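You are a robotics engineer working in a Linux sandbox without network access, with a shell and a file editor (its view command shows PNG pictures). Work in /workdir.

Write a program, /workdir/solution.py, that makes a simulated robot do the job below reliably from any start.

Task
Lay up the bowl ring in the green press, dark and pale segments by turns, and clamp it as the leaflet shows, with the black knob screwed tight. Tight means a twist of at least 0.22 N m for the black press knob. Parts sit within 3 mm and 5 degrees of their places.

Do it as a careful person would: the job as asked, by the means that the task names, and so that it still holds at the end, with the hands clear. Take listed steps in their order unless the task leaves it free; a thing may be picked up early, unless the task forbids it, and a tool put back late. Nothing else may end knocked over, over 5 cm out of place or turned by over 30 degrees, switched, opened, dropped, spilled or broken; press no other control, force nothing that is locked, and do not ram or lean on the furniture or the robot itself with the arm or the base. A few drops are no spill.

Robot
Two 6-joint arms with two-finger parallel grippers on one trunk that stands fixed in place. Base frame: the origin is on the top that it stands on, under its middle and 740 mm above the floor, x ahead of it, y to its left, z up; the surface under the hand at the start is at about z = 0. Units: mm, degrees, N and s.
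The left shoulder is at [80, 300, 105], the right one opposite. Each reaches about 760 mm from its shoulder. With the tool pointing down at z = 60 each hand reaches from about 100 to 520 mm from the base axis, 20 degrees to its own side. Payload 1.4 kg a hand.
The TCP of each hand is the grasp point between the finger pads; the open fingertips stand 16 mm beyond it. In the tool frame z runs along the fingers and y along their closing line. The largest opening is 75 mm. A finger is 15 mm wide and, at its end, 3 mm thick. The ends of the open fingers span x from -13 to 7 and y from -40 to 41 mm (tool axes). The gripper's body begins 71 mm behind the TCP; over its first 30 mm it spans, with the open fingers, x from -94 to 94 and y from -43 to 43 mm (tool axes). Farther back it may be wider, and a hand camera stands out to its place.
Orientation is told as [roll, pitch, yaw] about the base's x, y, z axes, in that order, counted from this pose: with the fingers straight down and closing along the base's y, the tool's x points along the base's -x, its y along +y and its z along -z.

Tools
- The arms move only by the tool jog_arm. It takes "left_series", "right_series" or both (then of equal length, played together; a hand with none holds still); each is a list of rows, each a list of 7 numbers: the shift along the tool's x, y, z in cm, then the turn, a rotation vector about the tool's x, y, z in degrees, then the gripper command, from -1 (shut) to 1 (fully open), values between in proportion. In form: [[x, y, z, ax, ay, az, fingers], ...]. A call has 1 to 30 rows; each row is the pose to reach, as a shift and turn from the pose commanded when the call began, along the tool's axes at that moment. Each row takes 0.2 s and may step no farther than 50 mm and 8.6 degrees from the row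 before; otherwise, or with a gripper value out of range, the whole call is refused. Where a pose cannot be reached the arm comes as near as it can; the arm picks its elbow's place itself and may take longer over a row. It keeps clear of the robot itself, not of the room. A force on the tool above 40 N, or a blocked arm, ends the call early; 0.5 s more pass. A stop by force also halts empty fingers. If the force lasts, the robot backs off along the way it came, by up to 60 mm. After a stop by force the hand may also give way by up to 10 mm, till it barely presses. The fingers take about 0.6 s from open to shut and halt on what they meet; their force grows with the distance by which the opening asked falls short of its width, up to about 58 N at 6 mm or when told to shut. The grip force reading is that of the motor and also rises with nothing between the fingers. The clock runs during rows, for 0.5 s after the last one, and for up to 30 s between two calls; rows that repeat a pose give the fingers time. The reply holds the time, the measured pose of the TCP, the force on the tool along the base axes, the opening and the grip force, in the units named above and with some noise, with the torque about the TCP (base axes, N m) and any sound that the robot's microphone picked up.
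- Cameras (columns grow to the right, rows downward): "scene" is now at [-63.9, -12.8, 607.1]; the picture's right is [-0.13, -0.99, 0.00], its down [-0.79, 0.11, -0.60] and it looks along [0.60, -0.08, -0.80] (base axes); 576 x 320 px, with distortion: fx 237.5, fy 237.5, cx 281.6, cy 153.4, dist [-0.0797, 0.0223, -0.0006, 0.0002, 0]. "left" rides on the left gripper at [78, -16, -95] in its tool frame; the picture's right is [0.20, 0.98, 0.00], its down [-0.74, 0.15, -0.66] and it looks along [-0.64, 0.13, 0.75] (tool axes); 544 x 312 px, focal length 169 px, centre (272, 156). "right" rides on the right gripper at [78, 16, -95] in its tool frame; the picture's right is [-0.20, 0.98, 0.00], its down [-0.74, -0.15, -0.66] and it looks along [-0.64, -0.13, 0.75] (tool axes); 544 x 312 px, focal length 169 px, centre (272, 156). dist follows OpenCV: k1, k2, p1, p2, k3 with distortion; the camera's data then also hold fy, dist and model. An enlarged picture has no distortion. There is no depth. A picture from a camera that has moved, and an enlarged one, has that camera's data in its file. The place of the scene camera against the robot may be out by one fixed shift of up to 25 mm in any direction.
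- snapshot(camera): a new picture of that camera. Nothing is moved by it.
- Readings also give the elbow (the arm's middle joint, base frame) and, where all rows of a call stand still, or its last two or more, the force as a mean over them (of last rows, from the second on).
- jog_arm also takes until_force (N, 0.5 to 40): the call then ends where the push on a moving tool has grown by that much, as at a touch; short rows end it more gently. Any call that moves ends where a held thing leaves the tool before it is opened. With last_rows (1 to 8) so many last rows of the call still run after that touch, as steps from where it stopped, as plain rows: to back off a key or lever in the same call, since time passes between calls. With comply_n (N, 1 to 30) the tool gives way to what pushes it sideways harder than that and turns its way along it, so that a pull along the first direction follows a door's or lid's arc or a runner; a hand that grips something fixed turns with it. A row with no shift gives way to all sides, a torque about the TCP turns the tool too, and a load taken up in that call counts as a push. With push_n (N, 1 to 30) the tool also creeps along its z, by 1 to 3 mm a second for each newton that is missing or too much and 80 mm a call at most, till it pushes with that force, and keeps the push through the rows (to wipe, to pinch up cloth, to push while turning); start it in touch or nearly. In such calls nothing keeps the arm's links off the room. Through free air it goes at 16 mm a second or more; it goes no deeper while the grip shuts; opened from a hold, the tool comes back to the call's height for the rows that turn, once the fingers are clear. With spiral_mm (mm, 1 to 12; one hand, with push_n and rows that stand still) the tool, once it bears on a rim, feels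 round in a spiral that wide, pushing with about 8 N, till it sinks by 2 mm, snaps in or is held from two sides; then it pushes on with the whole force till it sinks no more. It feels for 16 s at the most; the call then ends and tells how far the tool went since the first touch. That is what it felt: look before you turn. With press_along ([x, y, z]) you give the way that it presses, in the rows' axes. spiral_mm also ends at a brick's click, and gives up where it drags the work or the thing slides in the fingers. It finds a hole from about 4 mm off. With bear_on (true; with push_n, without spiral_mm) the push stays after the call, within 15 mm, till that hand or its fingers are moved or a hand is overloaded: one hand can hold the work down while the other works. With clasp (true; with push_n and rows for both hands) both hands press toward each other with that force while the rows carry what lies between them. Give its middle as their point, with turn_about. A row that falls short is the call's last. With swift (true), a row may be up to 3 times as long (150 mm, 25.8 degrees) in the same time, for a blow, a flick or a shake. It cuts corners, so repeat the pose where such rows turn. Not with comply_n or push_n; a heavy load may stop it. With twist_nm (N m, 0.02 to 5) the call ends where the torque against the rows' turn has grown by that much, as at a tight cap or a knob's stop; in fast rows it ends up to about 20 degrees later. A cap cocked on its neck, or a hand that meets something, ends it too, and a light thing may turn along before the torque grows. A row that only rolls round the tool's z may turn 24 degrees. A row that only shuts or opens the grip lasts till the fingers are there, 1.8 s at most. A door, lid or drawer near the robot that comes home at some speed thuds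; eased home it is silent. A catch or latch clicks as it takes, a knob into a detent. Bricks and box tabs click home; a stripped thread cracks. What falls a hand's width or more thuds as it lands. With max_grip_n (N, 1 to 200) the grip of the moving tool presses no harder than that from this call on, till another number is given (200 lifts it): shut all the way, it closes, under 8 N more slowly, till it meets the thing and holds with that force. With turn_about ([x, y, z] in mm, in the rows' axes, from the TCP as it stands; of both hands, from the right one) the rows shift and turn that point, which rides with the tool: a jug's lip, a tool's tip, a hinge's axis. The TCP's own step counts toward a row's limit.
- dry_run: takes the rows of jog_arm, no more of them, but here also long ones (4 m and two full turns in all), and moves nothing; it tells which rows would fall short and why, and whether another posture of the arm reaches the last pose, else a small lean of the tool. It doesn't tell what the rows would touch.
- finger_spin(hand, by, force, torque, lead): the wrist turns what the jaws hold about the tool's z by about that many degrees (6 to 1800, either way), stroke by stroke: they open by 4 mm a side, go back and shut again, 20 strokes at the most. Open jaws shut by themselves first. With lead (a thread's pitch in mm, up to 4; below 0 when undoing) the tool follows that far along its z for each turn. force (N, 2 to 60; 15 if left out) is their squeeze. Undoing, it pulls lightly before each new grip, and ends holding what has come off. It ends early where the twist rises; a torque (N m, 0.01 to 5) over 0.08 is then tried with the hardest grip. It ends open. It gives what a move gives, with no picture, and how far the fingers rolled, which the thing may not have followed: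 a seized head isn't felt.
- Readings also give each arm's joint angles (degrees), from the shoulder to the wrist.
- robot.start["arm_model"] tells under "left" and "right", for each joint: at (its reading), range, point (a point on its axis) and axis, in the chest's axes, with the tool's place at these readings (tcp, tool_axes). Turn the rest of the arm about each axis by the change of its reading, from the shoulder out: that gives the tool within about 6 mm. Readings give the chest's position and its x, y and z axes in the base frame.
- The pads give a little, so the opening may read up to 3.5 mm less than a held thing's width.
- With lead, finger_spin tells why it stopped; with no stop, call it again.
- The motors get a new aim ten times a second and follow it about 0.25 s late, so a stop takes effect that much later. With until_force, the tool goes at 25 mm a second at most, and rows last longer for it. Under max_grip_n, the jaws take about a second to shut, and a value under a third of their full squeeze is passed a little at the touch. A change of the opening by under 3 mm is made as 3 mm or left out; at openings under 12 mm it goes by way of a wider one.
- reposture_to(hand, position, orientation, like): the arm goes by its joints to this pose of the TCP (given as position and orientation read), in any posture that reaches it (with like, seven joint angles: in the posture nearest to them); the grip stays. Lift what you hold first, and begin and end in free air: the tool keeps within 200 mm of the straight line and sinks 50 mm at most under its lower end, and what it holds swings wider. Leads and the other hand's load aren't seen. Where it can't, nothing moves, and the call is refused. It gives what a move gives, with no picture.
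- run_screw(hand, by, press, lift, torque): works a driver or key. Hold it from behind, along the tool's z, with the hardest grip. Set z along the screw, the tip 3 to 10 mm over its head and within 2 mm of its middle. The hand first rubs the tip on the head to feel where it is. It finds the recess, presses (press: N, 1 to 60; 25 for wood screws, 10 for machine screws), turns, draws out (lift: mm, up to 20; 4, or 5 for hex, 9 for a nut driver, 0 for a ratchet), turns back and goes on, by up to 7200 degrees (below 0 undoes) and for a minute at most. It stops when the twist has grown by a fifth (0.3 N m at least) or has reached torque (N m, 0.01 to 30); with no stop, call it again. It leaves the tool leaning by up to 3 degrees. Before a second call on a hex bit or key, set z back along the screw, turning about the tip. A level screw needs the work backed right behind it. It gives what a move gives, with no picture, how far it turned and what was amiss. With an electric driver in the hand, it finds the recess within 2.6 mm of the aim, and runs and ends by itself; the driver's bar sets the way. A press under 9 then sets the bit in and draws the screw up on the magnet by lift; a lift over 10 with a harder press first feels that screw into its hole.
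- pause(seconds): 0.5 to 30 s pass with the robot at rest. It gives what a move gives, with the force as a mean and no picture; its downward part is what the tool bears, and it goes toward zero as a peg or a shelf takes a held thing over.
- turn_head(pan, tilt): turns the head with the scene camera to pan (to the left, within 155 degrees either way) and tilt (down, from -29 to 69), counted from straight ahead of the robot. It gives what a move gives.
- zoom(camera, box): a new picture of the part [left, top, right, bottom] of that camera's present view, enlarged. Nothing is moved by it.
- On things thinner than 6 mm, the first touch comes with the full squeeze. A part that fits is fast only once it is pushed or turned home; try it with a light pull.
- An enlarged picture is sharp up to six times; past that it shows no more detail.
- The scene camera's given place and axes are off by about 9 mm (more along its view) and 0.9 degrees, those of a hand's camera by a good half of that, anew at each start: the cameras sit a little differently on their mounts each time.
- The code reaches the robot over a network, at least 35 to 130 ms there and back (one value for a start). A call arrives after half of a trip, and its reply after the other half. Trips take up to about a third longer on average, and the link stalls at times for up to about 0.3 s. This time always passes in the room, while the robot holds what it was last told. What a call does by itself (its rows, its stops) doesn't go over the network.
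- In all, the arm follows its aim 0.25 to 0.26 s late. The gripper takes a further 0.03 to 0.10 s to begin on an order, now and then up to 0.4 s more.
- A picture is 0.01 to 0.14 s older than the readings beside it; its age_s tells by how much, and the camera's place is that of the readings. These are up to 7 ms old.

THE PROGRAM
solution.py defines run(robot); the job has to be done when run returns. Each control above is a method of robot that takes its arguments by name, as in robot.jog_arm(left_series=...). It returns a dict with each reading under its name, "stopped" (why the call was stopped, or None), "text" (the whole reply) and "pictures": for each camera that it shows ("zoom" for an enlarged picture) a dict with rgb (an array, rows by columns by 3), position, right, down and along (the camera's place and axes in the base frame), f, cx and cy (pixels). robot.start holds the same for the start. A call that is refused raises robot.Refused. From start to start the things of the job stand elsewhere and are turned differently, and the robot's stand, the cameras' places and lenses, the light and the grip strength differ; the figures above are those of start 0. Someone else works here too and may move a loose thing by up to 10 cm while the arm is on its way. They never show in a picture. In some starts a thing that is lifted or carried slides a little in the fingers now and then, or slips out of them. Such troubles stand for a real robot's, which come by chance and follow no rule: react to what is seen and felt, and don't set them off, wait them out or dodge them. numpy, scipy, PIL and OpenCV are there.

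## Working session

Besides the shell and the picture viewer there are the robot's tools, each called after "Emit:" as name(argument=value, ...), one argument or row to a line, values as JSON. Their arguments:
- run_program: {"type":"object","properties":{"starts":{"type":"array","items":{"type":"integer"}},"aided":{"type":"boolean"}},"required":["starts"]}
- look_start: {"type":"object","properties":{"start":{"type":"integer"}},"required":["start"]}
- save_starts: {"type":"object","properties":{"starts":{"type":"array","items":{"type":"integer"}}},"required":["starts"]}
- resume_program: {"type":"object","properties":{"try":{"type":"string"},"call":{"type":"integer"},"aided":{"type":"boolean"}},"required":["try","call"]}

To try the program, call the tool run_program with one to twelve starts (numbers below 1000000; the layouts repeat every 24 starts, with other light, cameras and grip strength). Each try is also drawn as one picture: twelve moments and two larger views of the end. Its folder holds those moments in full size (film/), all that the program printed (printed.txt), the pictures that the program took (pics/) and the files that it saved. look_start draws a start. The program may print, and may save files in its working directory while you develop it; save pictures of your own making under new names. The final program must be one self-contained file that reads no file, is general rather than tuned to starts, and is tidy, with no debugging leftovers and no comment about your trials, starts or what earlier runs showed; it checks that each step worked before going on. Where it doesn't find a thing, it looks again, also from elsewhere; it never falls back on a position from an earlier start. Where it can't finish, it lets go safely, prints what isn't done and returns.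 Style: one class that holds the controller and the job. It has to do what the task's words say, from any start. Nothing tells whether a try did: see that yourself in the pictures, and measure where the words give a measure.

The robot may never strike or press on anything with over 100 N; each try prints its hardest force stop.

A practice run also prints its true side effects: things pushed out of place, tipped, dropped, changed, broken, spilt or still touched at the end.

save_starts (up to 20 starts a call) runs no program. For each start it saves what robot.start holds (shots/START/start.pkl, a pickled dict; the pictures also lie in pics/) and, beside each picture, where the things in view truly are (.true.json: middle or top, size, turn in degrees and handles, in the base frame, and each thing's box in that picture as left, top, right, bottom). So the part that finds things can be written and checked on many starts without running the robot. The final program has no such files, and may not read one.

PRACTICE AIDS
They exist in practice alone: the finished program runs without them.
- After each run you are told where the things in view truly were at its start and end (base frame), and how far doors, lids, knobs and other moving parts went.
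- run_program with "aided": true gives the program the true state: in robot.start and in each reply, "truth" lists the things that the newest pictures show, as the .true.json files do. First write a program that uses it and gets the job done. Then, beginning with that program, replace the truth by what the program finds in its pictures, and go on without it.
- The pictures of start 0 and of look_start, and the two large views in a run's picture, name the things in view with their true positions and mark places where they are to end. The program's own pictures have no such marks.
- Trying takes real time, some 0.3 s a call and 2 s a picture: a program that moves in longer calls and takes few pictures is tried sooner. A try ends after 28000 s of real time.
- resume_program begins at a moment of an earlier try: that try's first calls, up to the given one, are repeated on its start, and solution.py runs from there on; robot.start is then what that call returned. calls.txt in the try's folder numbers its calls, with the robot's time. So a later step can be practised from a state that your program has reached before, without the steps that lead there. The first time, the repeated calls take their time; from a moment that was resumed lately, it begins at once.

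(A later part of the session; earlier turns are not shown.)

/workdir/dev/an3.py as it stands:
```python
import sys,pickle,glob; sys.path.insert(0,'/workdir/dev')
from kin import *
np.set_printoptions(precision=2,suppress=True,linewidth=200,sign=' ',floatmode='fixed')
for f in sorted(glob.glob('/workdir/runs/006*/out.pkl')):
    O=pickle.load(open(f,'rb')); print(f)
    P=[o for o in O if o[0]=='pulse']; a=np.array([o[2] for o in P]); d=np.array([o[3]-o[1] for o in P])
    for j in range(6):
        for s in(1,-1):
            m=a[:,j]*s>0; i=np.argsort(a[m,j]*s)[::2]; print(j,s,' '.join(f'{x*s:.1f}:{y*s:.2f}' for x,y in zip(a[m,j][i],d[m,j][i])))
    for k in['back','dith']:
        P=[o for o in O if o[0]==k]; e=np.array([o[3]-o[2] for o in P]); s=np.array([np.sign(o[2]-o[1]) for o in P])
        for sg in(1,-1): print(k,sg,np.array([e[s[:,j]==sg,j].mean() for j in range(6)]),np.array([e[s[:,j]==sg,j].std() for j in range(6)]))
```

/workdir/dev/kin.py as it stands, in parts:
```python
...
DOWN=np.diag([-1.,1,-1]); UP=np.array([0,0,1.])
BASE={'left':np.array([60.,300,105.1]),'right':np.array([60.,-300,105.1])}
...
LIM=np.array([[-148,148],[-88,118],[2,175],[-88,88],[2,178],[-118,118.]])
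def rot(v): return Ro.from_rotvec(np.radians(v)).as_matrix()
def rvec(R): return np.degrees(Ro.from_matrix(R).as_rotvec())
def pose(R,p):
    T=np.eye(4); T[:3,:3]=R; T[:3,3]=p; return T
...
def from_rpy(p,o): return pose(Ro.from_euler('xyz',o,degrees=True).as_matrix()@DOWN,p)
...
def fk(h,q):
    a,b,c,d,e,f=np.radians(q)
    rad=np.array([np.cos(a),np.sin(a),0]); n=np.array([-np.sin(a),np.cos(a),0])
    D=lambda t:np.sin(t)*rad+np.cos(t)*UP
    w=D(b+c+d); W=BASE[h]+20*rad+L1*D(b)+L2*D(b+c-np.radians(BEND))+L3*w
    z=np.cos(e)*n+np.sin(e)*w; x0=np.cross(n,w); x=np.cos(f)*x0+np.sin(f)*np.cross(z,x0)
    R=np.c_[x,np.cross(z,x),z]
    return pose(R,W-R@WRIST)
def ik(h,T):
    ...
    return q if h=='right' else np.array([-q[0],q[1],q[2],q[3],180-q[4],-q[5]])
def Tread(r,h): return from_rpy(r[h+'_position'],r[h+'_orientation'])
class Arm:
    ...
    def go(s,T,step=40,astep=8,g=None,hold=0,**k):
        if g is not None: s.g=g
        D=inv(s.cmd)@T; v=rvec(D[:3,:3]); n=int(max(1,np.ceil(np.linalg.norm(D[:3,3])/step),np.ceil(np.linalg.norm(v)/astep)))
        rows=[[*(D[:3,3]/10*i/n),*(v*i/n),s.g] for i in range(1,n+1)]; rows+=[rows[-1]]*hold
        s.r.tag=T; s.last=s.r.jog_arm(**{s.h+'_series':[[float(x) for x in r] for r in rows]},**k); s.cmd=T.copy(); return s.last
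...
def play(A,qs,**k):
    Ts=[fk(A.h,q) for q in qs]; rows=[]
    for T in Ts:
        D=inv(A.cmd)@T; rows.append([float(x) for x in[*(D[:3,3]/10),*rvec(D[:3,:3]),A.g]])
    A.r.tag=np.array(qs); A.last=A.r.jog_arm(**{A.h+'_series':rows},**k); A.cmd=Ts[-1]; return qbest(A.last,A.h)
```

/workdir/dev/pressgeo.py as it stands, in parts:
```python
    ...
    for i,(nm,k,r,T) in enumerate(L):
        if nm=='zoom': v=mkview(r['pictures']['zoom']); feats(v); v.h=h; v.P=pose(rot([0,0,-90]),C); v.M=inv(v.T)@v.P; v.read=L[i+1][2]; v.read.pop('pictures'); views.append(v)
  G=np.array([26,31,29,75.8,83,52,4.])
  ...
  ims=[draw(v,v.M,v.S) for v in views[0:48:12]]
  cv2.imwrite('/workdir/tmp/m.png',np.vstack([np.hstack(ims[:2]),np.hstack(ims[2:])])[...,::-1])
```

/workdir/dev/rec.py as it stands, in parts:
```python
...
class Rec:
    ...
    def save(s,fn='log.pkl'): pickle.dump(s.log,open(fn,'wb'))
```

Emit:
run_program(
  starts=[0,8],
)

```text
start 0: the program crashed; ended at 136 s after 105 calls; force stops 0; side effects: none; picture: runs/006_start0/film.png
truly, at the start (base frame, mm): walnut segment middle [280.0, 80.0, 25.0], turned -90.0 degrees; maple segment middle [280.0, 5.0, 25.0], turned 90.0 degrees; walnut segment middle [257.0, -66.0, 25.0], turned 91.0 degrees; maple segment middle [346.0, 123.0, 25.0], turned -38.0 degrees; walnut segment middle [372.0, 26.0, 25.0], turned -4.0 degrees; maple segment middle [346.0, -70.0, 25.0], turned -90.0 degrees; walnut segment middle [520.0, 87.0, 25.0], turned -1.0 degrees; maple segment middle [275.0, -370.0, 25.0], turned -82.0 degrees; maple segment middle [247.0, -512.0, 25.0], turned -140.0 degrees; clear press plate middle [460.0, -420.0, 33.0], turned -90.0 degrees; brass collar middle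 [515.0, -111.0, 19.0], turned 126.0 degrees; black press knob middle [400.0, -565.0, 25.0], turned -176.0 degrees; ring press middle [370.0, -220.0, 57.0], turned -90.0 degrees; bowl ring board middle [400.0, -220.0, 11.0], turned -90.0 degrees; truck chassis middle [410.0, 550.0, 149.0], turned 92.0 degrees; truck chassis middle [410.0, 550.0, 167.0], turned 91.0 degrees
truly, at the end (base frame, mm): walnut segment middle [280.0, 80.0, 25.0], turned -90.0 degrees; maple segment middle [280.0, 5.0, 25.0], turned 90.0 degrees; walnut segment middle [257.0, -66.0, 25.0], turned 91.0 degrees; maple segment middle [346.0, 123.0, 25.0], turned -38.0 degrees; walnut segment middle [372.0, 26.0, 25.0], turned -4.0 degrees; maple segment middle [346.0, -70.0, 25.0], turned -90.0 degrees; walnut segment middle [520.0, 87.0, 25.0], turned -1.0 degrees; maple segment middle [275.0, -370.0, 25.0], turned -82.0 degrees; walnut segment middle [242.0, -435.0, 25.0], turned -166.0 degrees; clear press plate middle [460.0, -420.0, 33.0], turned -90.0 degrees; brass collar middle [515.0, -111.0, 19.0], turned 126.0 degrees; black press knob middle [400.0, -565.0, 25.0], turned -176.0 degrees; ring press middle [370.0, -220.0, 57.0], turned -90.0 degrees; bowl ring board middle [400.0, -220.0, 11.0], turned -90.0 degrees; truck chassis middle [410.0, 550.0, 149.0], turned 92.0 degrees; truck chassis middle [410.0, 550.0, 167.0], turned 91.0 degrees
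Traceback (most recent call last):
  File "solution.py", line 22, in run
    qn=play(A,[t+D*k*(-1)**n for n,k in enumerate(np.linspace(2.6,1.0,9))]+[t]); out.append(('dith',q,t,qn)); q=qn
  File "/workdir/dev/kin.py", line 57, in play
    A.r.tag=np.array(qs); A.last=A.r.jog_arm(**{A.h+'_series':rows},**k); A.cmd=Ts[-1]; return qbest(A.last,A.h)
                                 ~~~~~~~~~~~^^^^^^^^^^^^^^^^^^^^^^^^^^^^
  File "/workdir/dev/rec.py", line 8, in f
    r=getattr(s._r,name)(**k); s.log.append((name,k,r,s.tag)); return r
Refused: row 1 steps farther than a row can; nothing moved

start 8: the program crashed; ended at 136 s after 105 calls; force stops 0; side effects: none; picture: runs/006_start8/film.png
truly, at the start (base frame, mm): walnut segment middle [255.0, 448.0, 11.0], turned -72.0 degrees; maple segment middle [326.0, 344.0, 25.0], turned 0.0 degrees; walnut segment middle [251.0, 308.0, 11.0], turned -19.0 degrees; maple segment middle [396.0, 430.0, 25.0], turned 82.0 degrees; walnut segment middle [439.0, 351.0, 25.0], turned -29.0 degrees; maple segment middle [383.0, 323.0, 25.0], turned -94.0 degrees; walnut segment middle [470.0, 468.0, 25.0], turned -16.0 degrees; maple segment middle [248.0, -83.0, 11.0], turned 109.0 degrees; walnut segment middle [325.0, -95.0, 25.0], turned 82.0 degrees; maple segment middle [325.0, -170.0, 25.0], turned -96.0 degrees; clear press plate middle [510.0, -70.0, 33.0], turned -90.0 degrees; brass collar middle [560.0, 333.0, 19.0], turned 174.0 degrees; black press knob middle [439.0, -231.0, 18.0], turned -116.0 degrees; ring press middle [420.0, 130.0, 57.0], turned -90.0 degrees; bowl ring board middle [450.0, 130.0, 11.0], turned -90.0 degrees; orange t-shirt middle [800.0, -298.0, 43.0], its own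 corners (two of the hem, then the upper outer ends) [[694.0, -276.0, 8.0], [915.0, -247.0, 17.0], [860.0, -302.0, 7.0], [767.0, -302.0, 7.0]], the middle of its top edge [896.0, -326.0, 8.0], 17% lying open
truly, at the end (base frame, mm): walnut segment middle [255.0, 448.0, 11.0], turned -72.0 degrees; maple segment middle [326.0, 344.0, 25.0], turned 0.0 degrees; walnut segment middle [251.0, 308.0, 11.0], turned -19.0 degrees; maple segment middle [396.0, 430.0, 25.0], turned 82.0 degrees; walnut segment middle [439.0, 351.0, 25.0], turned -29.0 degrees; maple segment middle [383.0, 323.0, 25.0], turned -94.0 degrees; walnut segment middle [470.0, 468.0, 25.0], turned -16.0 degrees; maple segment middle [248.0, -83.0, 11.0], turned 109.0 degrees; walnut segment middle [325.0, -95.0, 25.0], turned 82.0 degrees; maple segment middle [325.0, -170.0, 25.0], turned -96.0 degrees; clear press plate middle [510.0, -70.0, 33.0], turned -90.0 degrees; brass collar middle [560.0, 333.0, 19.0], turned 174.0 degrees; black press knob middle [439.0, -231.0, 18.0], turned -116.0 degrees; ring press middle [420.0, 130.0, 57.0], turned -90.0 degrees; bowl ring board middle [450.0, 130.0, 11.0], turned -90.0 degrees; orange t-shirt middle [800.0, -298.0, 43.0], its own corners (two of the hem, then the upper outer ends) [[694.0, -276.0, 8.0], [915.0, -247.0, 17.0], [860.0, -302.0, 7.0], [767.0, -302.0, 7.0]], the middle of its top edge [896.0, -326.0, 8.0], 17% lying open
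Traceback (most recent call last):
  File "solution.py", line 22, in run
    qn=play(A,[t+D*k*(-1)**n for n,k in enumerate(np.linspace(2.6,1.0,9))]+[t]); out.append(('dith',q,t,qn)); q=qn
  File "/workdir/dev/kin.py", line 57, in play
    A.r.tag=np.array(qs); A.last=A.r.jog_arm(**{A.h+'_series':rows},**k); A.cmd=Ts[-1]; return qbest(A.last,A.h)
                                 ~~~~~~~~~~~^^^^^^^^^^^^^^^^^^^^^^^^^^^^
  File "/workdir/dev/rec.py", line 8, in f
    r=getattr(s._r,name)(**k); s.log.append((name,k,r,s.tag)); return r
Refused: row 1 steps farther than a row can; nothing moved
```

```bash
cd /workdir; python3 dev/an3.py
```

```text
/workdir/runs/006_start0/out.pkl
0 1 0.4:0.02 0.4:0.03 0.5:0.06 0.6:-0.03 0.6:-0.13 0.6:0.24 0.7:-0.01 0.7:-0.18 0.8:-0.12 0.9:0.16 0.9:0.03 1.0:0.11 1.1:-0.11 1.1:-0.08
0 -1 0.4:0.11 0.4:-0.02 0.5:-0.21 0.5:-0.16 0.6:0.09 0.6:0.04 0.8:-0.00 0.8:-0.02 0.8:-0.11 0.8:0.00 0.9:0.03 0.9:0.16 1.0:0.04 1.0:0.10 1.1:0.24 1.2:-0.06
1 1 0.8:0.01 0.9:-0.01 1.2:0.04 1.3:0.03 1.4:0.11 1.5:-0.02 1.6:0.13 1.7:0.21 1.9:0.49 2.2:0.63 2.4:0.79
1 -1 0.9:-0.04 0.9:0.02 1.1:-0.00 1.1:-0.00 1.1:0.10 1.2:-0.01 1.2:-0.02 1.3:-0.01 1.4:-0.01 1.5:0.04 1.6:0.02 1.6:-0.00 1.6:0.01 1.7:0.23 1.8:0.03 2.0:0.03 2.1:0.11 2.2:0.34 2.3:0.40 2.3:0.20
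2 1 0.8:-0.02 1.0:0.01 1.2:-0.02 1.2:-0.01 1.5:0.34 1.7:0.09 1.8:0.17 2.1:0.86 2.3:0.79 2.4:1.00
2 -1 0.9:0.02 0.9:0.02 1.0:0.00 1.0:-0.01 1.1:-0.04 1.1:-0.05 1.1:-0.01 1.2:-0.05 1.3:-0.00 1.5:0.18 1.6:-0.01 1.8:0.03 1.8:0.08 1.9:0.16 2.0:-0.00 2.0:0.30 2.1:0.76 2.2:0.21 2.2:-0.01 2.2:0.02 2.4:0.80
3 1 1.0:0.04 1.1:0.19 1.1:0.04 1.3:0.03 1.4:-0.01 1.5:0.34 1.6:0.04 1.7:0.49 1.8:0.20 1.9:0.52 2.1:0.21 2.3:0.39
3 -1 0.8:-0.02 0.9:0.13 1.0:0.01 1.1:0.02 1.1:0.05 1.3:0.07 1.4:0.07 1.5:0.12 1.5:0.05 1.8:0.22 1.8:0.25 1.9:0.21 1.9:0.11 1.9:0.11 2.0:0.38 2.1:0.53 2.1:0.25 2.2:0.47
4 1 0.9:-0.01 0.9:0.00 1.0:0.02 1.0:0.09 1.1:0.03 1.2:-0.01 1.2:-0.03 1.3:0.08 1.5:0.06 1.6:0.08 1.8:0.15 1.8:0.23 1.8:0.17 2.0:0.15 2.0:0.19 2.2:0.21 2.2:0.30 2.3:0.29 2.3:0.26
4 -1 0.8:0.05 1.0:-0.03 1.1:0.01 1.5:0.05 1.7:0.13 1.8:0.15 1.9:0.28 1.9:0.28 2.0:0.24 2.2:0.39 2.3:0.32
5 1 1.0:-0.04 1.0:-0.04 1.3:0.08 1.3:0.03 1.3:0.04 1.7:0.30 1.8:0.16 2.0:0.15 2.0:0.78 2.1:0.39 2.2:0.19 2.3:0.27 2.3:0.36
5 -1 0.9:-0.00 1.0:0.00 1.0:0.10 1.0:0.04 1.1:0.02 1.1:-0.08 1.2:-0.02 1.6:0.18 1.8:-0.01 1.9:0.27 1.9:0.10 2.0:0.42 2.1:0.45 2.1:0.42 2.1:0.23 2.2:0.53 2.3:0.40
back 1 [-0.16  0.11 -0.06 -0.05 -0.17 -0.23] [ 0.18  0.17  0.23  0.15  0.12  0.19]
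back -1 [ 0.00  0.18  0.40  0.07  0.09  0.02] [ 0.19  0.25  0.22  0.19  0.12  0.23]Traceback (most recent call last):
  File "/workdir/dev/an3.py", line 12, in <module>
    for sg in(1,-1): print(k,sg,np.array([e[s[:,j]==sg,j].mean() for j in range(6)]),np.array([e[s[:,j]==sg,j].std() for j in range(6)]))
                                            ~^^^^^
IndexError: too many indices for array: array is 1-dimensional, but 2 were indexed
```

```bash
cd /workdir
cat > solution.py <<'E'
import sys,pickle; sys.path.insert(0,'/workdir/dev')
from kin import *; from rec import Rec
def ok(h,T,m=4):
    q=ik(h,T); return np.all((q>LIM[:,0]+m)&(q<LIM[:,1]-m)) and q[2]>28
def raised(h,T,z):
    b=np.arctan2(*(T[:3,3]-BASE[h])[[1,0]]); n=np.array([-np.sin(b),np.cos(b),0])
    for t in range(0,70,3):
        U=pose(rot(-t*n)@T[:3,:3],[*T[:2,3],z])
        if ok(h,U): return U
def jmove(A,T):
    q0,q1=ik(A.h,A.cmd),ik(A.h,T)
    for n in range(1,60):
        Ts=[fk(A.h,q0+(q1-q0)*i/n) for i in range(n+1)]
        if all(np.linalg.norm((a-b)[:3,3])<45 and np.linalg.norm(rvec(a[:3,:3].T@b[:3,:3]))<8.3 for a,b in zip(Ts,Ts[1:])): break
    qs=[q0+(q1-q0)*i/n for i in range(1,n+1)]
    for i in range(0,n,20): play(A,qs[i:i+20])
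def run(robot):
    R=Rec(robot); rng=np.random.default_rng(3); out=[]
    try:
        far = R.start['head pan, tilt'][0]>0
        A={h:Arm(R,h) for h in BASE}; park={}
        for h in BASE:
            own=(h=='left')==far; b=(65 if own else 0)*(1 if h=='left' else -1)
            park[h]=from_rpy(BASE[h]+rot([0,0,b])@[270,0,35],[0,0,b]); A[h].rep(park[h])
        R.turn_head(pan=12 if far else -24,tilt=52)
        r=R.snapshot(camera='scene'); truth=r['truth']; R.zoom(camera='scene',box=[130,70,446,246])
        for x in(135,235,335):
            for y in(75,125,175): R.zoom(camera='scene',box=[x-15,y,x+135,y+83])
        done=[]
        for h in BASE:
            for t in truth:
                if not any(k in t['name'] for k in['segment','collar','knob','plate','ring press']): continue
                c=np.array(t['centre'])
                if 'ring press' not in t['name'] and min(BASE,key=lambda k:np.linalg.norm(BASE[k]-c))!=h: continue
                b=np.degrees(np.arctan2(*(c-BASE[h])[[1,0]])); n=rot([0,0,b])@[0,1,0]
                for rep in range(1 if 'segment' in t['name'] else 2):
                  for k in range(400):
                    Rr=rot(-n*rng.uniform(0,k/8))@rot([0,0,b+rng.uniform(-70,70)])@DOWN
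                    T=pose(Rr,c-Rr[:,2]*(110 if 'ring press' in t['name'] else 65))
                    if ok(h,T) and raised(h,T,140) is not None: break
                  else: continue
                  jmove(A[h],raised(h,A[h].cmd,140)); jmove(A[h],raised(h,T,140)); jmove(A[h],T); R.pause(seconds=.5)
                  R.tag=t; R.zoom(camera=h,box=[110,0,434,186]); 
                  if 'segment' not in t['name'] and 'ring press' not in t['name']: R.zoom(camera=h,box=[202,65,342,145])
            jmove(A[h],raised(h,A[h].cmd,140))
            if (h=='left')==far:
                p=BASE[h]+rot([0,0,-25 if far else 25])@[330,0,90]
                cam=r['pictures']['scene']; d=p-cam['position']; d/=np.linalg.norm(d); side=np.cross(d,UP); side/=np.linalg.norm(side); z=np.cross(d,side)
                for x in(d,side,-side):
                    T=pose(np.c_[x,np.cross(z,x),z],p)
                    for roll in(0,):
                        try:
                            A[h].rep(T); A[h].go(T,g=-.4); R.pause(seconds=.5)
                            u=cam['f']*np.array([(p-z*35-cam['position'])@cam[k] for k in('right','down')])/((p-z*35-cam['position'])@cam['along'])+[cam['cx'],cam['cy']]
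                            R.zoom(camera='scene',box=[int(u[0]-90),int(u[1]-50),int(u[0]+90),int(u[1]+50)])
                        except R.Refused as e: print(e)
                A[h].go(A[h].cmd,g=1)
            A[h].rep(park[h])
    finally: R.save()
E
```

```text
(no output)
```

Emit:
run_program(
  starts=[2,8,10,22,9,12,13,16],
  aided=true,
)

```text
start 2: the program ran to its end; ended at 97 s after 109 calls; force stops 0; side effects: none; picture: runs/007_start2/film.png
truly, at the start (base frame, mm): walnut segment middle [302.0, 459.0, 25.0], turned 179.0 degrees; maple segment middle [268.0, 412.0, 19.0], turned -159.0 degrees; walnut segment middle [251.0, 306.0, 11.0], turned -70.0 degrees; maple segment middle [389.0, 493.0, 20.0], turned 44.0 degrees; walnut segment middle [396.0, 355.0, 25.0], turned -96.0 degrees; maple segment middle [392.0, 266.0, 25.0], turned 147.0 degrees; walnut segment middle [528.0, 474.0, 25.0], turned -135.0 degrees; maple segment middle [268.0, 75.0, 21.0], turned 162.0 degrees; walnut segment middle [261.0, -90.0, 11.0], turned 97.0 degrees; maple segment middle [295.0, -169.0, 25.0], turned -82.0 degrees; clear press plate middle [510.0, -70.0, 33.0], turned -90.0 degrees; brass collar middle [633.0, 55.0, 13.0], turned 91.0 degrees; black press knob middle [376.0, -198.0, 25.0], turned -125.0 degrees; wheel tray middle [230.0, 920.0, 163.0], turned 89.0 degrees; truck chassis middle [460.0, 900.0, 149.0], turned 92.0 degrees; truck chassis middle [460.0, 900.0, 167.0], turned 91.0 degrees
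truly, at the end (base frame, mm): walnut segment middle [302.0, 459.0, 25.0], turned 179.0 degrees; maple segment middle [268.0, 412.0, 19.0], turned -159.0 degrees; walnut segment middle [251.0, 306.0, 11.0], turned -70.0 degrees; maple segment middle [389.0, 493.0, 20.0], turned 44.0 degrees; walnut segment middle [396.0, 355.0, 25.0], turned -96.0 degrees; maple segment middle [392.0, 266.0, 25.0], turned 147.0 degrees; walnut segment middle [528.0, 474.0, 25.0], turned -135.0 degrees; maple segment middle [268.0, 75.0, 21.0], turned 162.0 degrees; walnut segment middle [261.0, -90.0, 11.0], turned 97.0 degrees; maple segment middle [295.0, -169.0, 25.0], turned -82.0 degrees; clear press plate middle [510.0, -70.0, 33.0], turned -90.0 degrees; brass collar middle [633.0, 55.0, 13.0], turned 91.0 degrees; black press knob middle [376.0, -198.0, 25.0], turned -125.0 degrees; wheel tray middle [230.0, 920.0, 163.0], turned 89.0 degrees; truck chassis middle [460.0, 900.0, 149.0], turned 92.0 degrees
it found no way there; nothing moved
it found no way there; nothing moved
it found no way there; nothing moved

start 8: the program ran to its end; ended at 84 s after 108 calls; force stops 0; side effects: none; picture: runs/007_start8/film.png
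truly, at the start (base frame, mm): walnut segment middle [255.0, 448.0, 11.0], turned -72.0 degrees; maple segment middle [326.0, 344.0, 25.0], turned 0.0 degrees; walnut segment middle [251.0, 308.0, 11.0], turned -19.0 degrees; maple segment middle [396.0, 430.0, 25.0], turned 82.0 degrees; walnut segment middle [439.0, 351.0, 25.0], turned -29.0 degrees; maple segment middle [383.0, 323.0, 25.0], turned -94.0 degrees; walnut segment middle [470.0, 468.0, 25.0], turned -16.0 degrees; maple segment middle [248.0, -83.0, 11.0], turned 109.0 degrees; walnut segment middle [325.0, -95.0, 25.0], turned 82.0 degrees; maple segment middle [325.0, -170.0, 25.0], turned -96.0 degrees; clear press plate middle [510.0, -70.0, 33.0], turned -90.0 degrees; brass collar middle [560.0, 333.0, 19.0], turned 174.0 degrees; black press knob middle [439.0, -231.0, 18.0], turned -116.0 degrees; ring press middle [420.0, 130.0, 57.0], turned -90.0 degrees; bowl ring board middle [450.0, 130.0, 11.0], turned -90.0 degrees; orange t-shirt middle [800.0, -298.0, 43.0], its own corners (two of the hem, then the upper outer ends) [[694.0, -276.0, 8.0], [915.0, -247.0, 17.0], [860.0, -302.0, 7.0], [767.0, -302.0, 7.0]], the middle of its top edge [896.0, -326.0, 8.0], 17% lying open
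truly, at the end (base frame, mm): walnut segment middle [255.0, 448.0, 11.0], turned -72.0 degrees; maple segment middle [326.0, 344.0, 25.0], turned 0.0 degrees; walnut segment middle [251.0, 308.0, 11.0], turned -19.0 degrees; maple segment middle [396.0, 430.0, 25.0], turned 82.0 degrees; walnut segment middle [439.0, 351.0, 25.0], turned -29.0 degrees; maple segment middle [383.0, 323.0, 25.0], turned -94.0 degrees; walnut segment middle [470.0, 468.0, 25.0], turned -16.0 degrees; maple segment middle [248.0, -83.0, 11.0], turned 109.0 degrees; walnut segment middle [325.0, -95.0, 25.0], turned 82.0 degrees; maple segment middle [325.0, -170.0, 25.0], turned -96.0 degrees; clear press plate middle [510.0, -70.0, 33.0], turned -90.0 degrees; brass collar middle [560.0, 333.0, 19.0], turned 174.0 degrees; black press knob middle [439.0, -231.0, 18.0], turned -116.0 degrees; wheel tray middle [230.0, 920.0, 163.0], turned 89.0 degrees; truck chassis middle [460.0, 900.0, 149.0], turned 92.0 degrees; truck chassis middle [460.0, 900.0, 167.0], turned 91.0 degrees
it found no way there; nothing moved
it found no way there; nothing moved
it found no way there; nothing moved

start 10: the program ran to its end; ended at 112 s after 129 calls; force stops 0; side effects: none; picture: runs/007_start10/film.png
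truly, at the start (base frame, mm): walnut segment middle [305.0, 456.0, 25.0], turned 32.0 degrees; maple segment middle [282.0, 367.0, 25.0], turned -61.0 degrees; walnut segment middle [245.0, 299.0, 11.0], turned 75.0 degrees; maple segment middle [396.0, 430.0, 25.0], turned 82.0 degrees; walnut segment middle [396.0, 355.0, 25.0], turned -96.0 degrees; maple segment middle [377.0, 283.0, 25.0], turned 99.0 degrees; walnut segment middle [480.0, 455.0, 25.0], turned -138.0 degrees; maple segment middle [287.0, -30.0, 25.0], turned 68.0 degrees; walnut segment middle [339.0, -94.0, 25.0], turned 110.0 degrees; maple segment middle [319.0, -200.0, 25.0], turned -85.0 degrees; clear press plate middle [510.0, -70.0, 33.0], turned -90.0 degrees; brass collar middle [627.0, 123.0, 13.0], turned 26.0 degrees; black press knob middle [447.0, -241.0, 20.0], turned -175.0 degrees; ring press middle [420.0, 130.0, 57.0], turned -90.0 degrees; bowl ring board middle [450.0, 130.0, 11.0], turned -90.0 degrees; bowl ring leaflet middle [768.0, 129.0, 133.0], turned -94.0 degrees
truly, at the end (base frame, mm): walnut segment middle [305.0, 456.0, 25.0], turned 32.0 degrees; maple segment middle [282.0, 367.0, 25.0], turned -61.0 degrees; walnut segment middle [245.0, 299.0, 11.0], turned 75.0 degrees; maple segment middle [396.0, 430.0, 25.0], turned 82.0 degrees; walnut segment middle [396.0, 355.0, 25.0], turned -96.0 degrees; maple segment middle [377.0, 283.0, 25.0], turned 99.0 degrees; walnut segment middle [480.0, 455.0, 25.0], turned -138.0 degrees; maple segment middle [287.0, -30.0, 25.0], turned 68.0 degrees; walnut segment middle [339.0, -94.0, 25.0], turned 110.0 degrees; maple segment middle [319.0, -200.0, 25.0], turned -85.0 degrees; clear press plate middle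 [510.0, -70.0, 33.0], turned -90.0 degrees; brass collar middle [627.0, 123.0, 13.0], turned 26.0 degrees; black press knob middle [447.0, -241.0, 20.0], turned -175.0 degrees; wheel tray middle [230.0, 920.0, 163.0], turned 89.0 degrees
it found no way there; nothing moved
it found no way there; nothing moved
it found no way there; nothing moved

start 22: the program ran to its end; ended at 87 s after 108 calls; force stops 0; side effects: none; picture: runs/007_start22/film.png
truly, at the start (base frame, mm): maple segment middle [337.0, 386.0, 25.0], turned 64.0 degrees; walnut segment middle [259.0, 309.0, 11.0], turned 67.0 degrees; maple segment middle [396.0, 430.0, 25.0], turned 82.0 degrees; walnut segment middle [416.0, 362.0, 25.0], turned -153.0 degrees; maple segment middle [396.0, 280.0, 25.0], turned -90.0 degrees; walnut segment middle [467.0, 492.0, 19.0], turned 128.0 degrees; maple segment middle [256.0, 38.0, 11.0], turned 27.0 degrees; walnut segment middle [292.0, -100.0, 25.0], turned 93.0 degrees; maple segment middle [294.0, -215.0, 25.0], turned -4.0 degrees; clear press plate middle [510.0, -70.0, 33.0], turned -90.0 degrees; brass collar middle [606.0, 271.0, 19.0], turned 11.0 degrees; black press knob middle [396.0, -234.0, 13.0], turned -83.0 degrees; ring press middle [420.0, 130.0, 57.0], turned -90.0 degrees; bowl ring board middle [450.0, 130.0, 11.0], turned -90.0 degrees; orange t-shirt middle [800.0, -298.0, 43.0], its own corners (two of the hem, then the upper outer ends) [[694.0, -276.0, 8.0], [915.0, -247.0, 17.0], [860.0, -302.0, 7.0], [767.0, -302.0, 7.0]], the middle of its top edge [896.0, -326.0, 8.0], 17% lying open; bowl ring leaflet middle [772.0, 100.0, 133.0], turned -99.0 degrees
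truly, at the end (base frame, mm): walnut segment middle [255.0, 450.0, 11.0], turned 124.0 degrees; maple segment middle [337.0, 386.0, 25.0], turned 64.0 degrees; walnut segment middle [259.0, 309.0, 11.0], turned 67.0 degrees; maple segment middle [396.0, 430.0, 25.0], turned 82.0 degrees; walnut segment middle [416.0, 362.0, 25.0], turned -153.0 degrees; maple segment middle [396.0, 280.0, 25.0], turned -90.0 degrees; walnut segment middle [467.0, 492.0, 19.0], turned 128.0 degrees; maple segment middle [256.0, 38.0, 11.0], turned 27.0 degrees; walnut segment middle [292.0, -100.0, 25.0], turned 93.0 degrees; maple segment middle [294.0, -215.0, 25.0], turned -4.0 degrees; clear press plate middle [510.0, -70.0, 33.0], turned -90.0 degrees; brass collar middle [606.0, 271.0, 19.0], turned 11.0 degrees; black press knob middle [396.0, -234.0, 13.0], turned -83.0 degrees; wheel tray middle [230.0, 920.0, 163.0], turned 89.0 degrees; ring press middle [420.0, 130.0, 57.0], turned -90.0 degrees
it found no way there; nothing moved
it found no way there; nothing moved
it found no way there; nothing moved

start 9: the program ran to its end; ended at 105 s after 108 calls; force stops 0; side effects: none; picture: runs/007_start9/film.png
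truly, at the start (base frame, mm): walnut segment middle [211.0, 39.0, 19.0], turned 28.0 degrees; maple segment middle [280.0, 5.0, 25.0], turned 90.0 degrees; walnut segment middle [251.0, -85.0, 25.0], turned -149.0 degrees; maple segment middle [345.0, 109.0, 25.0], turned 13.0 degrees; walnut segment middle [358.0, -1.0, 25.0], turned 84.0 degrees; maple segment middle [346.0, -70.0, 25.0], turned -90.0 degrees; walnut segment middle [442.0, 123.0, 25.0], turned 19.0 degrees; walnut segment middle [216.0, -484.0, 19.0], turned -149.0 degrees; maple segment middle [260.0, -594.0, 11.0], turned -5.0 degrees; clear press plate middle [460.0, -420.0, 33.0], turned -90.0 degrees; brass collar middle [519.0, -173.0, 19.0], turned -24.0 degrees; black press knob middle [387.0, -563.0, 25.0], turned -159.0 degrees; ring press middle [370.0, -220.0, 57.0], turned -90.0 degrees; bowl ring board middle [400.0, -220.0, 11.0], turned -90.0 degrees; truck chassis middle [410.0, 550.0, 149.0], turned 92.0 degrees; truck chassis middle [410.0, 550.0, 167.0], turned 91.0 degrees
truly, at the end (base frame, mm): walnut segment middle [211.0, 39.0, 19.0], turned 28.0 degrees; maple segment middle [280.0, 5.0, 25.0], turned 90.0 degrees; walnut segment middle [251.0, -85.0, 25.0], turned -149.0 degrees; maple segment middle [345.0, 109.0, 25.0], turned 13.0 degrees; walnut segment middle [358.0, -1.0, 25.0], turned 84.0 degrees; maple segment middle [346.0, -70.0, 25.0], turned -90.0 degrees; walnut segment middle [442.0, 123.0, 25.0], turned 19.0 degrees; maple segment middle [215.0, -403.0, 19.0], turned -151.0 degrees; walnut segment middle [216.0, -484.0, 19.0], turned -149.0 degrees; maple segment middle [260.0, -594.0, 11.0], turned -5.0 degrees; clear press plate middle [460.0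, -420.0, 33.0], turned -90.0 degrees; brass collar middle [519.0, -173.0, 19.0], turned -24.0 degrees; black press knob middle [387.0, -563.0, 25.0], turned -159.0 degrees; truck chassis middle [410.0, 550.0, 149.0], turned 92.0 degrees; truck chassis middle [410.0, 550.0, 167.0], turned 91.0 degrees; truck chassis middle [410.0, 550.0, 185.0], turned 92.0 degrees
it found no way there; nothing moved
it found no way there; nothing moved
it found no way there; nothing moved

start 12: the program ran to its end; ended at 94 s after 103 calls; force stops 0; side effects: none; picture: runs/007_start12/film.png
truly, at the start (base frame, mm): walnut segment middle [151.0, 49.0, 11.0], turned -21.0 degrees; maple segment middle [162.0, -16.0, 11.0], turned 119.0 degrees; walnut segment middle [164.0, -108.0, 19.0], turned -151.0 degrees; maple segment middle [286.0, 105.0, 25.0], turned -138.0 degrees; walnut segment middle [296.0, 5.0, 25.0], turned -96.0 degrees; maple segment middle [296.0, -70.0, 25.0], turned -90.0 degrees; walnut segment middle [361.0, 113.0, 25.0], turned -77.0 degrees; maple segment middle [243.0, -354.0, 25.0], turned 7.0 degrees; maple segment middle [155.0, -484.0, 11.0], turned 14.0 degrees; clear press plate middle [410.0, -420.0, 33.0], turned -90.0 degrees; brass collar middle [471.0, -245.0, 19.0], turned 72.0 degrees; black press knob middle [276.0, -561.0, 25.0], turned 103.0 degrees; bowl ring board middle [350.0, -220.0, 11.0], turned -90.0 degrees; ring press middle [320.0, -220.0, 57.0], turned -90.0 degrees; truck chassis middle [360.0, 550.0, 149.0], turned 92.0 degrees; truck chassis middle [445.0, 550.0, 149.0], turned 90.0 degrees
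truly, at the end (base frame, mm): walnut segment middle [151.0, 49.0, 11.0], turned -21.0 degrees; maple segment middle [162.0, -16.0, 11.0], turned 119.0 degrees; walnut segment middle [164.0, -108.0, 19.0], turned -151.0 degrees; maple segment middle [286.0, 105.0, 25.0], turned -138.0 degrees; walnut segment middle [296.0, 5.0, 25.0], turned -96.0 degrees; maple segment middle [296.0, -70.0, 25.0], turned -90.0 degrees; walnut segment middle [372.0, 32.0, 25.0], turned -74.0 degrees; maple segment middle [243.0, -354.0, 25.0], turned 7.0 degrees; walnut segment middle [225.0, -445.0, 25.0], turned 82.0 degrees; maple segment middle [155.0, -484.0, 11.0], turned 14.0 degrees; clear press plate middle [410.0, -420.0, 33.0], turned -90.0 degrees; brass collar middle [471.0, -245.0, 19.0], turned 72.0 degrees; black press knob middle [276.0, -561.0, 25.0], turned 103.0 degrees; truck chassis middle [360.0, 550.0, 149.0], turned 92.0 degrees; truck chassis middle [445.0, 550.0, 149.0], turned 90.0 degrees; truck chassis middle [445.0, 550.0, 167.0], turned 90.0 degrees
it found no way there; nothing moved
it found no way there; nothing moved
it found no way there; nothing moved

start 13: the program ran to its end; ended at 101 s after 108 calls; force stops 0; side effects: none; picture: runs/007_start13/film.png
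truly, at the start (base frame, mm): walnut segment middle [265.0, 55.0, 19.0], turned 7.0 degrees; maple segment middle [292.0, -27.0, 25.0], turned -138.0 degrees; walnut segment middle [255.0, -80.0, 11.0], turned 77.0 degrees; maple segment middle [371.0, 77.0, 25.0], turned -28.0 degrees; walnut segment middle [396.0, 5.0, 25.0], turned -96.0 degrees; maple segment middle [396.0, -70.0, 25.0], turned -90.0 degrees; walnut segment middle [512.0, 89.0, 25.0], turned -110.0 degrees; maple segment middle [325.0, -370.0, 25.0], turned -82.0 degrees; walnut segment middle [251.0, -489.0, 11.0], turned -27.0 degrees; maple segment middle [325.0, -520.0, 25.0], turned -96.0 degrees; clear press plate middle [510.0, -420.0, 33.0], turned -90.0 degrees; brass collar middle [517.0, -84.0, 19.0], turned -6.0 degrees; black press knob middle [455.0, -539.0, 25.0], turned -110.0 degrees; truck chassis middle [460.0, 550.0, 149.0], turned 92.0 degrees; truck chassis middle [460.0, 550.0, 167.0], turned 91.0 degrees; truck chassis middle [460.0, 550.0, 185.0], turned 92.0 degrees
truly, at the end (base frame, mm): walnut segment middle [265.0, 55.0, 19.0], turned 7.0 degrees; maple segment middle [292.0, -27.0, 25.0], turned -138.0 degrees; walnut segment middle [255.0, -80.0, 11.0], turned 77.0 degrees; maple segment middle [371.0, 77.0, 25.0], turned -28.0 degrees; walnut segment middle [396.0, 5.0, 25.0], turned -96.0 degrees; maple segment middle [396.0, -70.0, 25.0], turned -90.0 degrees; walnut segment middle [512.0, 89.0, 25.0], turned -110.0 degrees; maple segment middle [325.0, -370.0, 25.0], turned -82.0 degrees; walnut segment middle [251.0, -489.0, 11.0], turned -27.0 degrees; maple segment middle [325.0, -520.0, 25.0], turned -96.0 degrees; clear press plate middle [510.0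, -420.0, 33.0], turned -90.0 degrees; brass collar middle [547.0, -126.0, 19.0], turned -7.0 degrees; black press knob middle [455.0, -539.0, 25.0], turned -110.0 degrees; truck chassis middle [460.0, 550.0, 149.0], turned 92.0 degrees; truck chassis middle [460.0, 550.0, 167.0], turned 91.0 degrees; truck chassis middle [460.0, 550.0, 185.0], turned 92.0 degrees
it found no way there; nothing moved
it found no way there; nothing moved
it found no way there; nothing moved

start 16: the program ran to its end; ended at 95 s after 108 calls; force stops 0; side effects: none; picture: runs/007_start16/film.png
truly, at the start (base frame, mm): walnut segment middle [266.0, 459.0, 19.0], turned -149.0 degrees; maple segment middle [268.0, 404.0, 20.0], turned 49.0 degrees; walnut segment middle [238.0, 320.0, 11.0], turned -103.0 degrees; maple segment middle [396.0, 430.0, 25.0], turned 82.0 degrees; walnut segment middle [396.0, 355.0, 25.0], turned -96.0 degrees; maple segment middle [386.0, 288.0, 25.0], turned 155.0 degrees; walnut segment middle [493.0, 421.0, 25.0], turned -166.0 degrees; maple segment middle [325.0, -20.0, 25.0], turned -82.0 degrees; walnut segment middle [268.0, -72.0, 21.0], turned 146.0 degrees; maple segment middle [289.0, -230.0, 20.0], turned 52.0 degrees; clear press plate middle [510.0, -70.0, 33.0], turned -90.0 degrees; brass collar middle [608.0, 344.0, 19.0], turned 36.0 degrees; black press knob middle [376.0, -135.0, 25.0], turned 149.0 degrees; wheel tray middle [230.0, 920.0, 163.0], turned 89.0 degrees; truck chassis middle [460.0, 900.0, 149.0], turned 92.0 degrees; truck chassis middle [460.0, 900.0, 167.0], turned 91.0 degrees
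truly, at the end (base frame, mm): walnut segment middle [266.0, 459.0, 19.0], turned -149.0 degrees; maple segment middle [268.0, 404.0, 20.0], turned 49.0 degrees; walnut segment middle [238.0, 320.0, 11.0], turned -103.0 degrees; maple segment middle [396.0, 430.0, 25.0], turned 82.0 degrees; walnut segment middle [396.0, 355.0, 25.0], turned -96.0 degrees; maple segment middle [386.0, 288.0, 25.0], turned 155.0 degrees; walnut segment middle [493.0, 421.0, 25.0], turned -166.0 degrees; maple segment middle [325.0, -20.0, 25.0], turned -82.0 degrees; walnut segment middle [226.0, -2.0, 11.0], turned 133.0 degrees; maple segment middle [289.0, -230.0, 20.0], turned 52.0 degrees; clear press plate middle [510.0, -70.0, 33.0], turned -90.0 degrees; brass collar middle [608.0, 344.0, 19.0], turned 36.0 degrees; black press knob middle [376.0, -135.0, 25.0], turned 149.0 degrees; wheel tray middle [230.0, 920.0, 163.0], turned 89.0 degrees
it found no way there; nothing moved
it found no way there; nothing moved
it found no way there; nothing moved
```

```bash
cd /workdir
cat > dev/look7.py <<'E'
import sys,pickle; sys.path.insert(0,'/workdir/dev')
from vis0 import *
ims=[]
for s,names in[(2,['collar','knob','plate']),(8,['knob','collar']),(10,['knob','collar']),(22,['knob'])]:
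    L=pickle.load(open(f'/workdir/runs/007_start{s}/log.pkl','rb'))
    for nm,k,r,t in L:
        if nm=='zoom' and isinstance(t,dict) and k['box'][0]==202 and any(n in t['name'] for n in names):
            im=r['pictures']['zoom']['rgb'][:,80:464].copy(); cv2.putText(im,f"{s} {t['name']} {t['tilt']}",(3,14),0,.5,(255,255,0),1); ims.append(im)
while len(ims)%4: ims.append(ims[0]*0)
cv2.imwrite('/workdir/tmp/m.png',np.vstack([np.hstack(ims[i:i+4]) for i in range(0,len(ims),4)])[...,::-1])
E
python3 dev/look7.py
```

```text
(no output)
```

View /workdir/tmp/m.png

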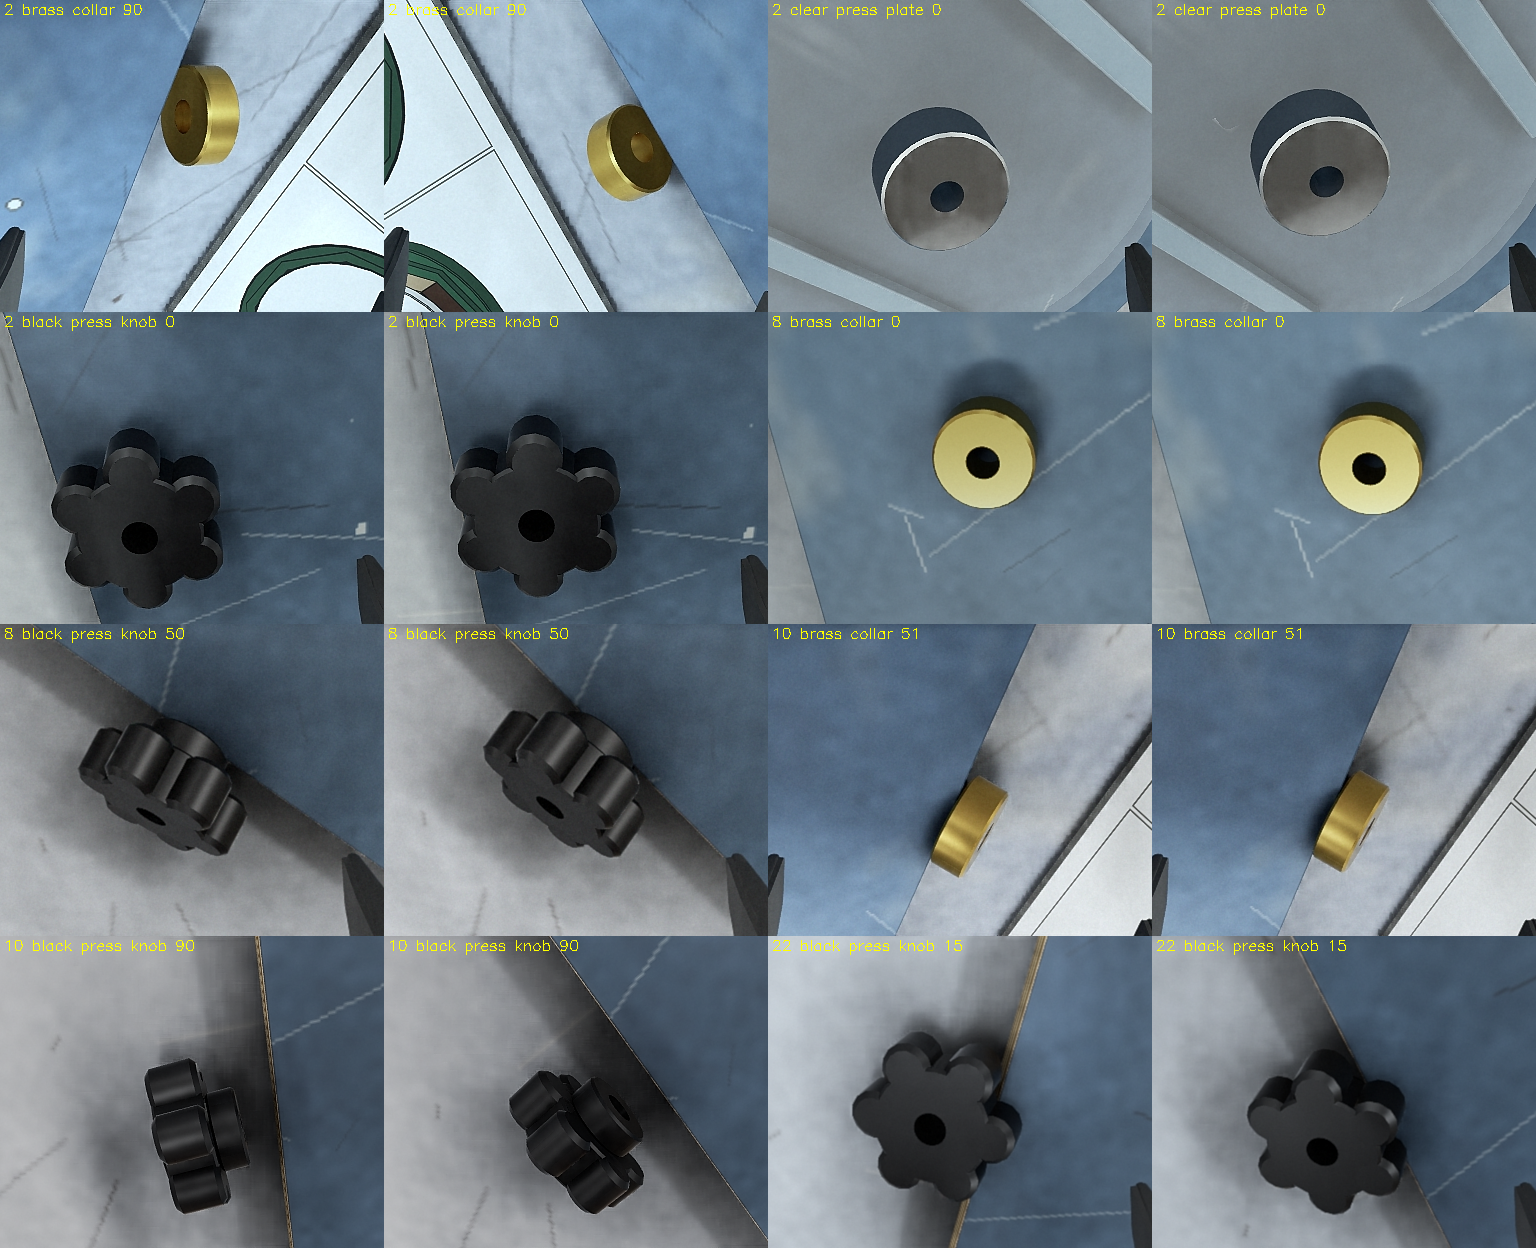

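```bash
cd /workdir; cat > dev/look8.py <<'E'
import sys,pickle; sys.path.insert(0,'/workdir/dev')
from vis0 import *
ims=[]
for s,idx in[(2,1),(12,8),(16,4),(9,7)]:
    L=pickle.load(open(f'/workdir/runs/007_start{s}/log.pkl','rb'))
    Z=[(k,r,t) for nm,k,r,t in L if nm=='zoom']
    hz=[z for z in Z if isinstance(z[2],dict) and 'maple' in z[2]['name'] and z[2]['centre'][2]<22]
    for k,r,t in[Z[0],hz[0]]:
        rgb=r['pictures']['zoom']['rgb'][:312,:544]; l=np.log(cv2.GaussianBlur(rgb.astype(np.float32),(0,0),.8)+6); w=l[...,0]-l[...,2]
        ims.append(np.hstack([rgb,cv2.applyColorMap(np.clip((w+.3)/.8*255,0,255).astype(np.uint8),cv2.COLORMAP_TURBO)[...,::-1]]))
cv2.imwrite('/workdir/tmp/m.png',np.vstack([np.hstack(ims[i:i+2]) for i in range(0,len(ims),2)])[...,::-1])
E
python3 dev/look8.py
```

```text
(no output)
```

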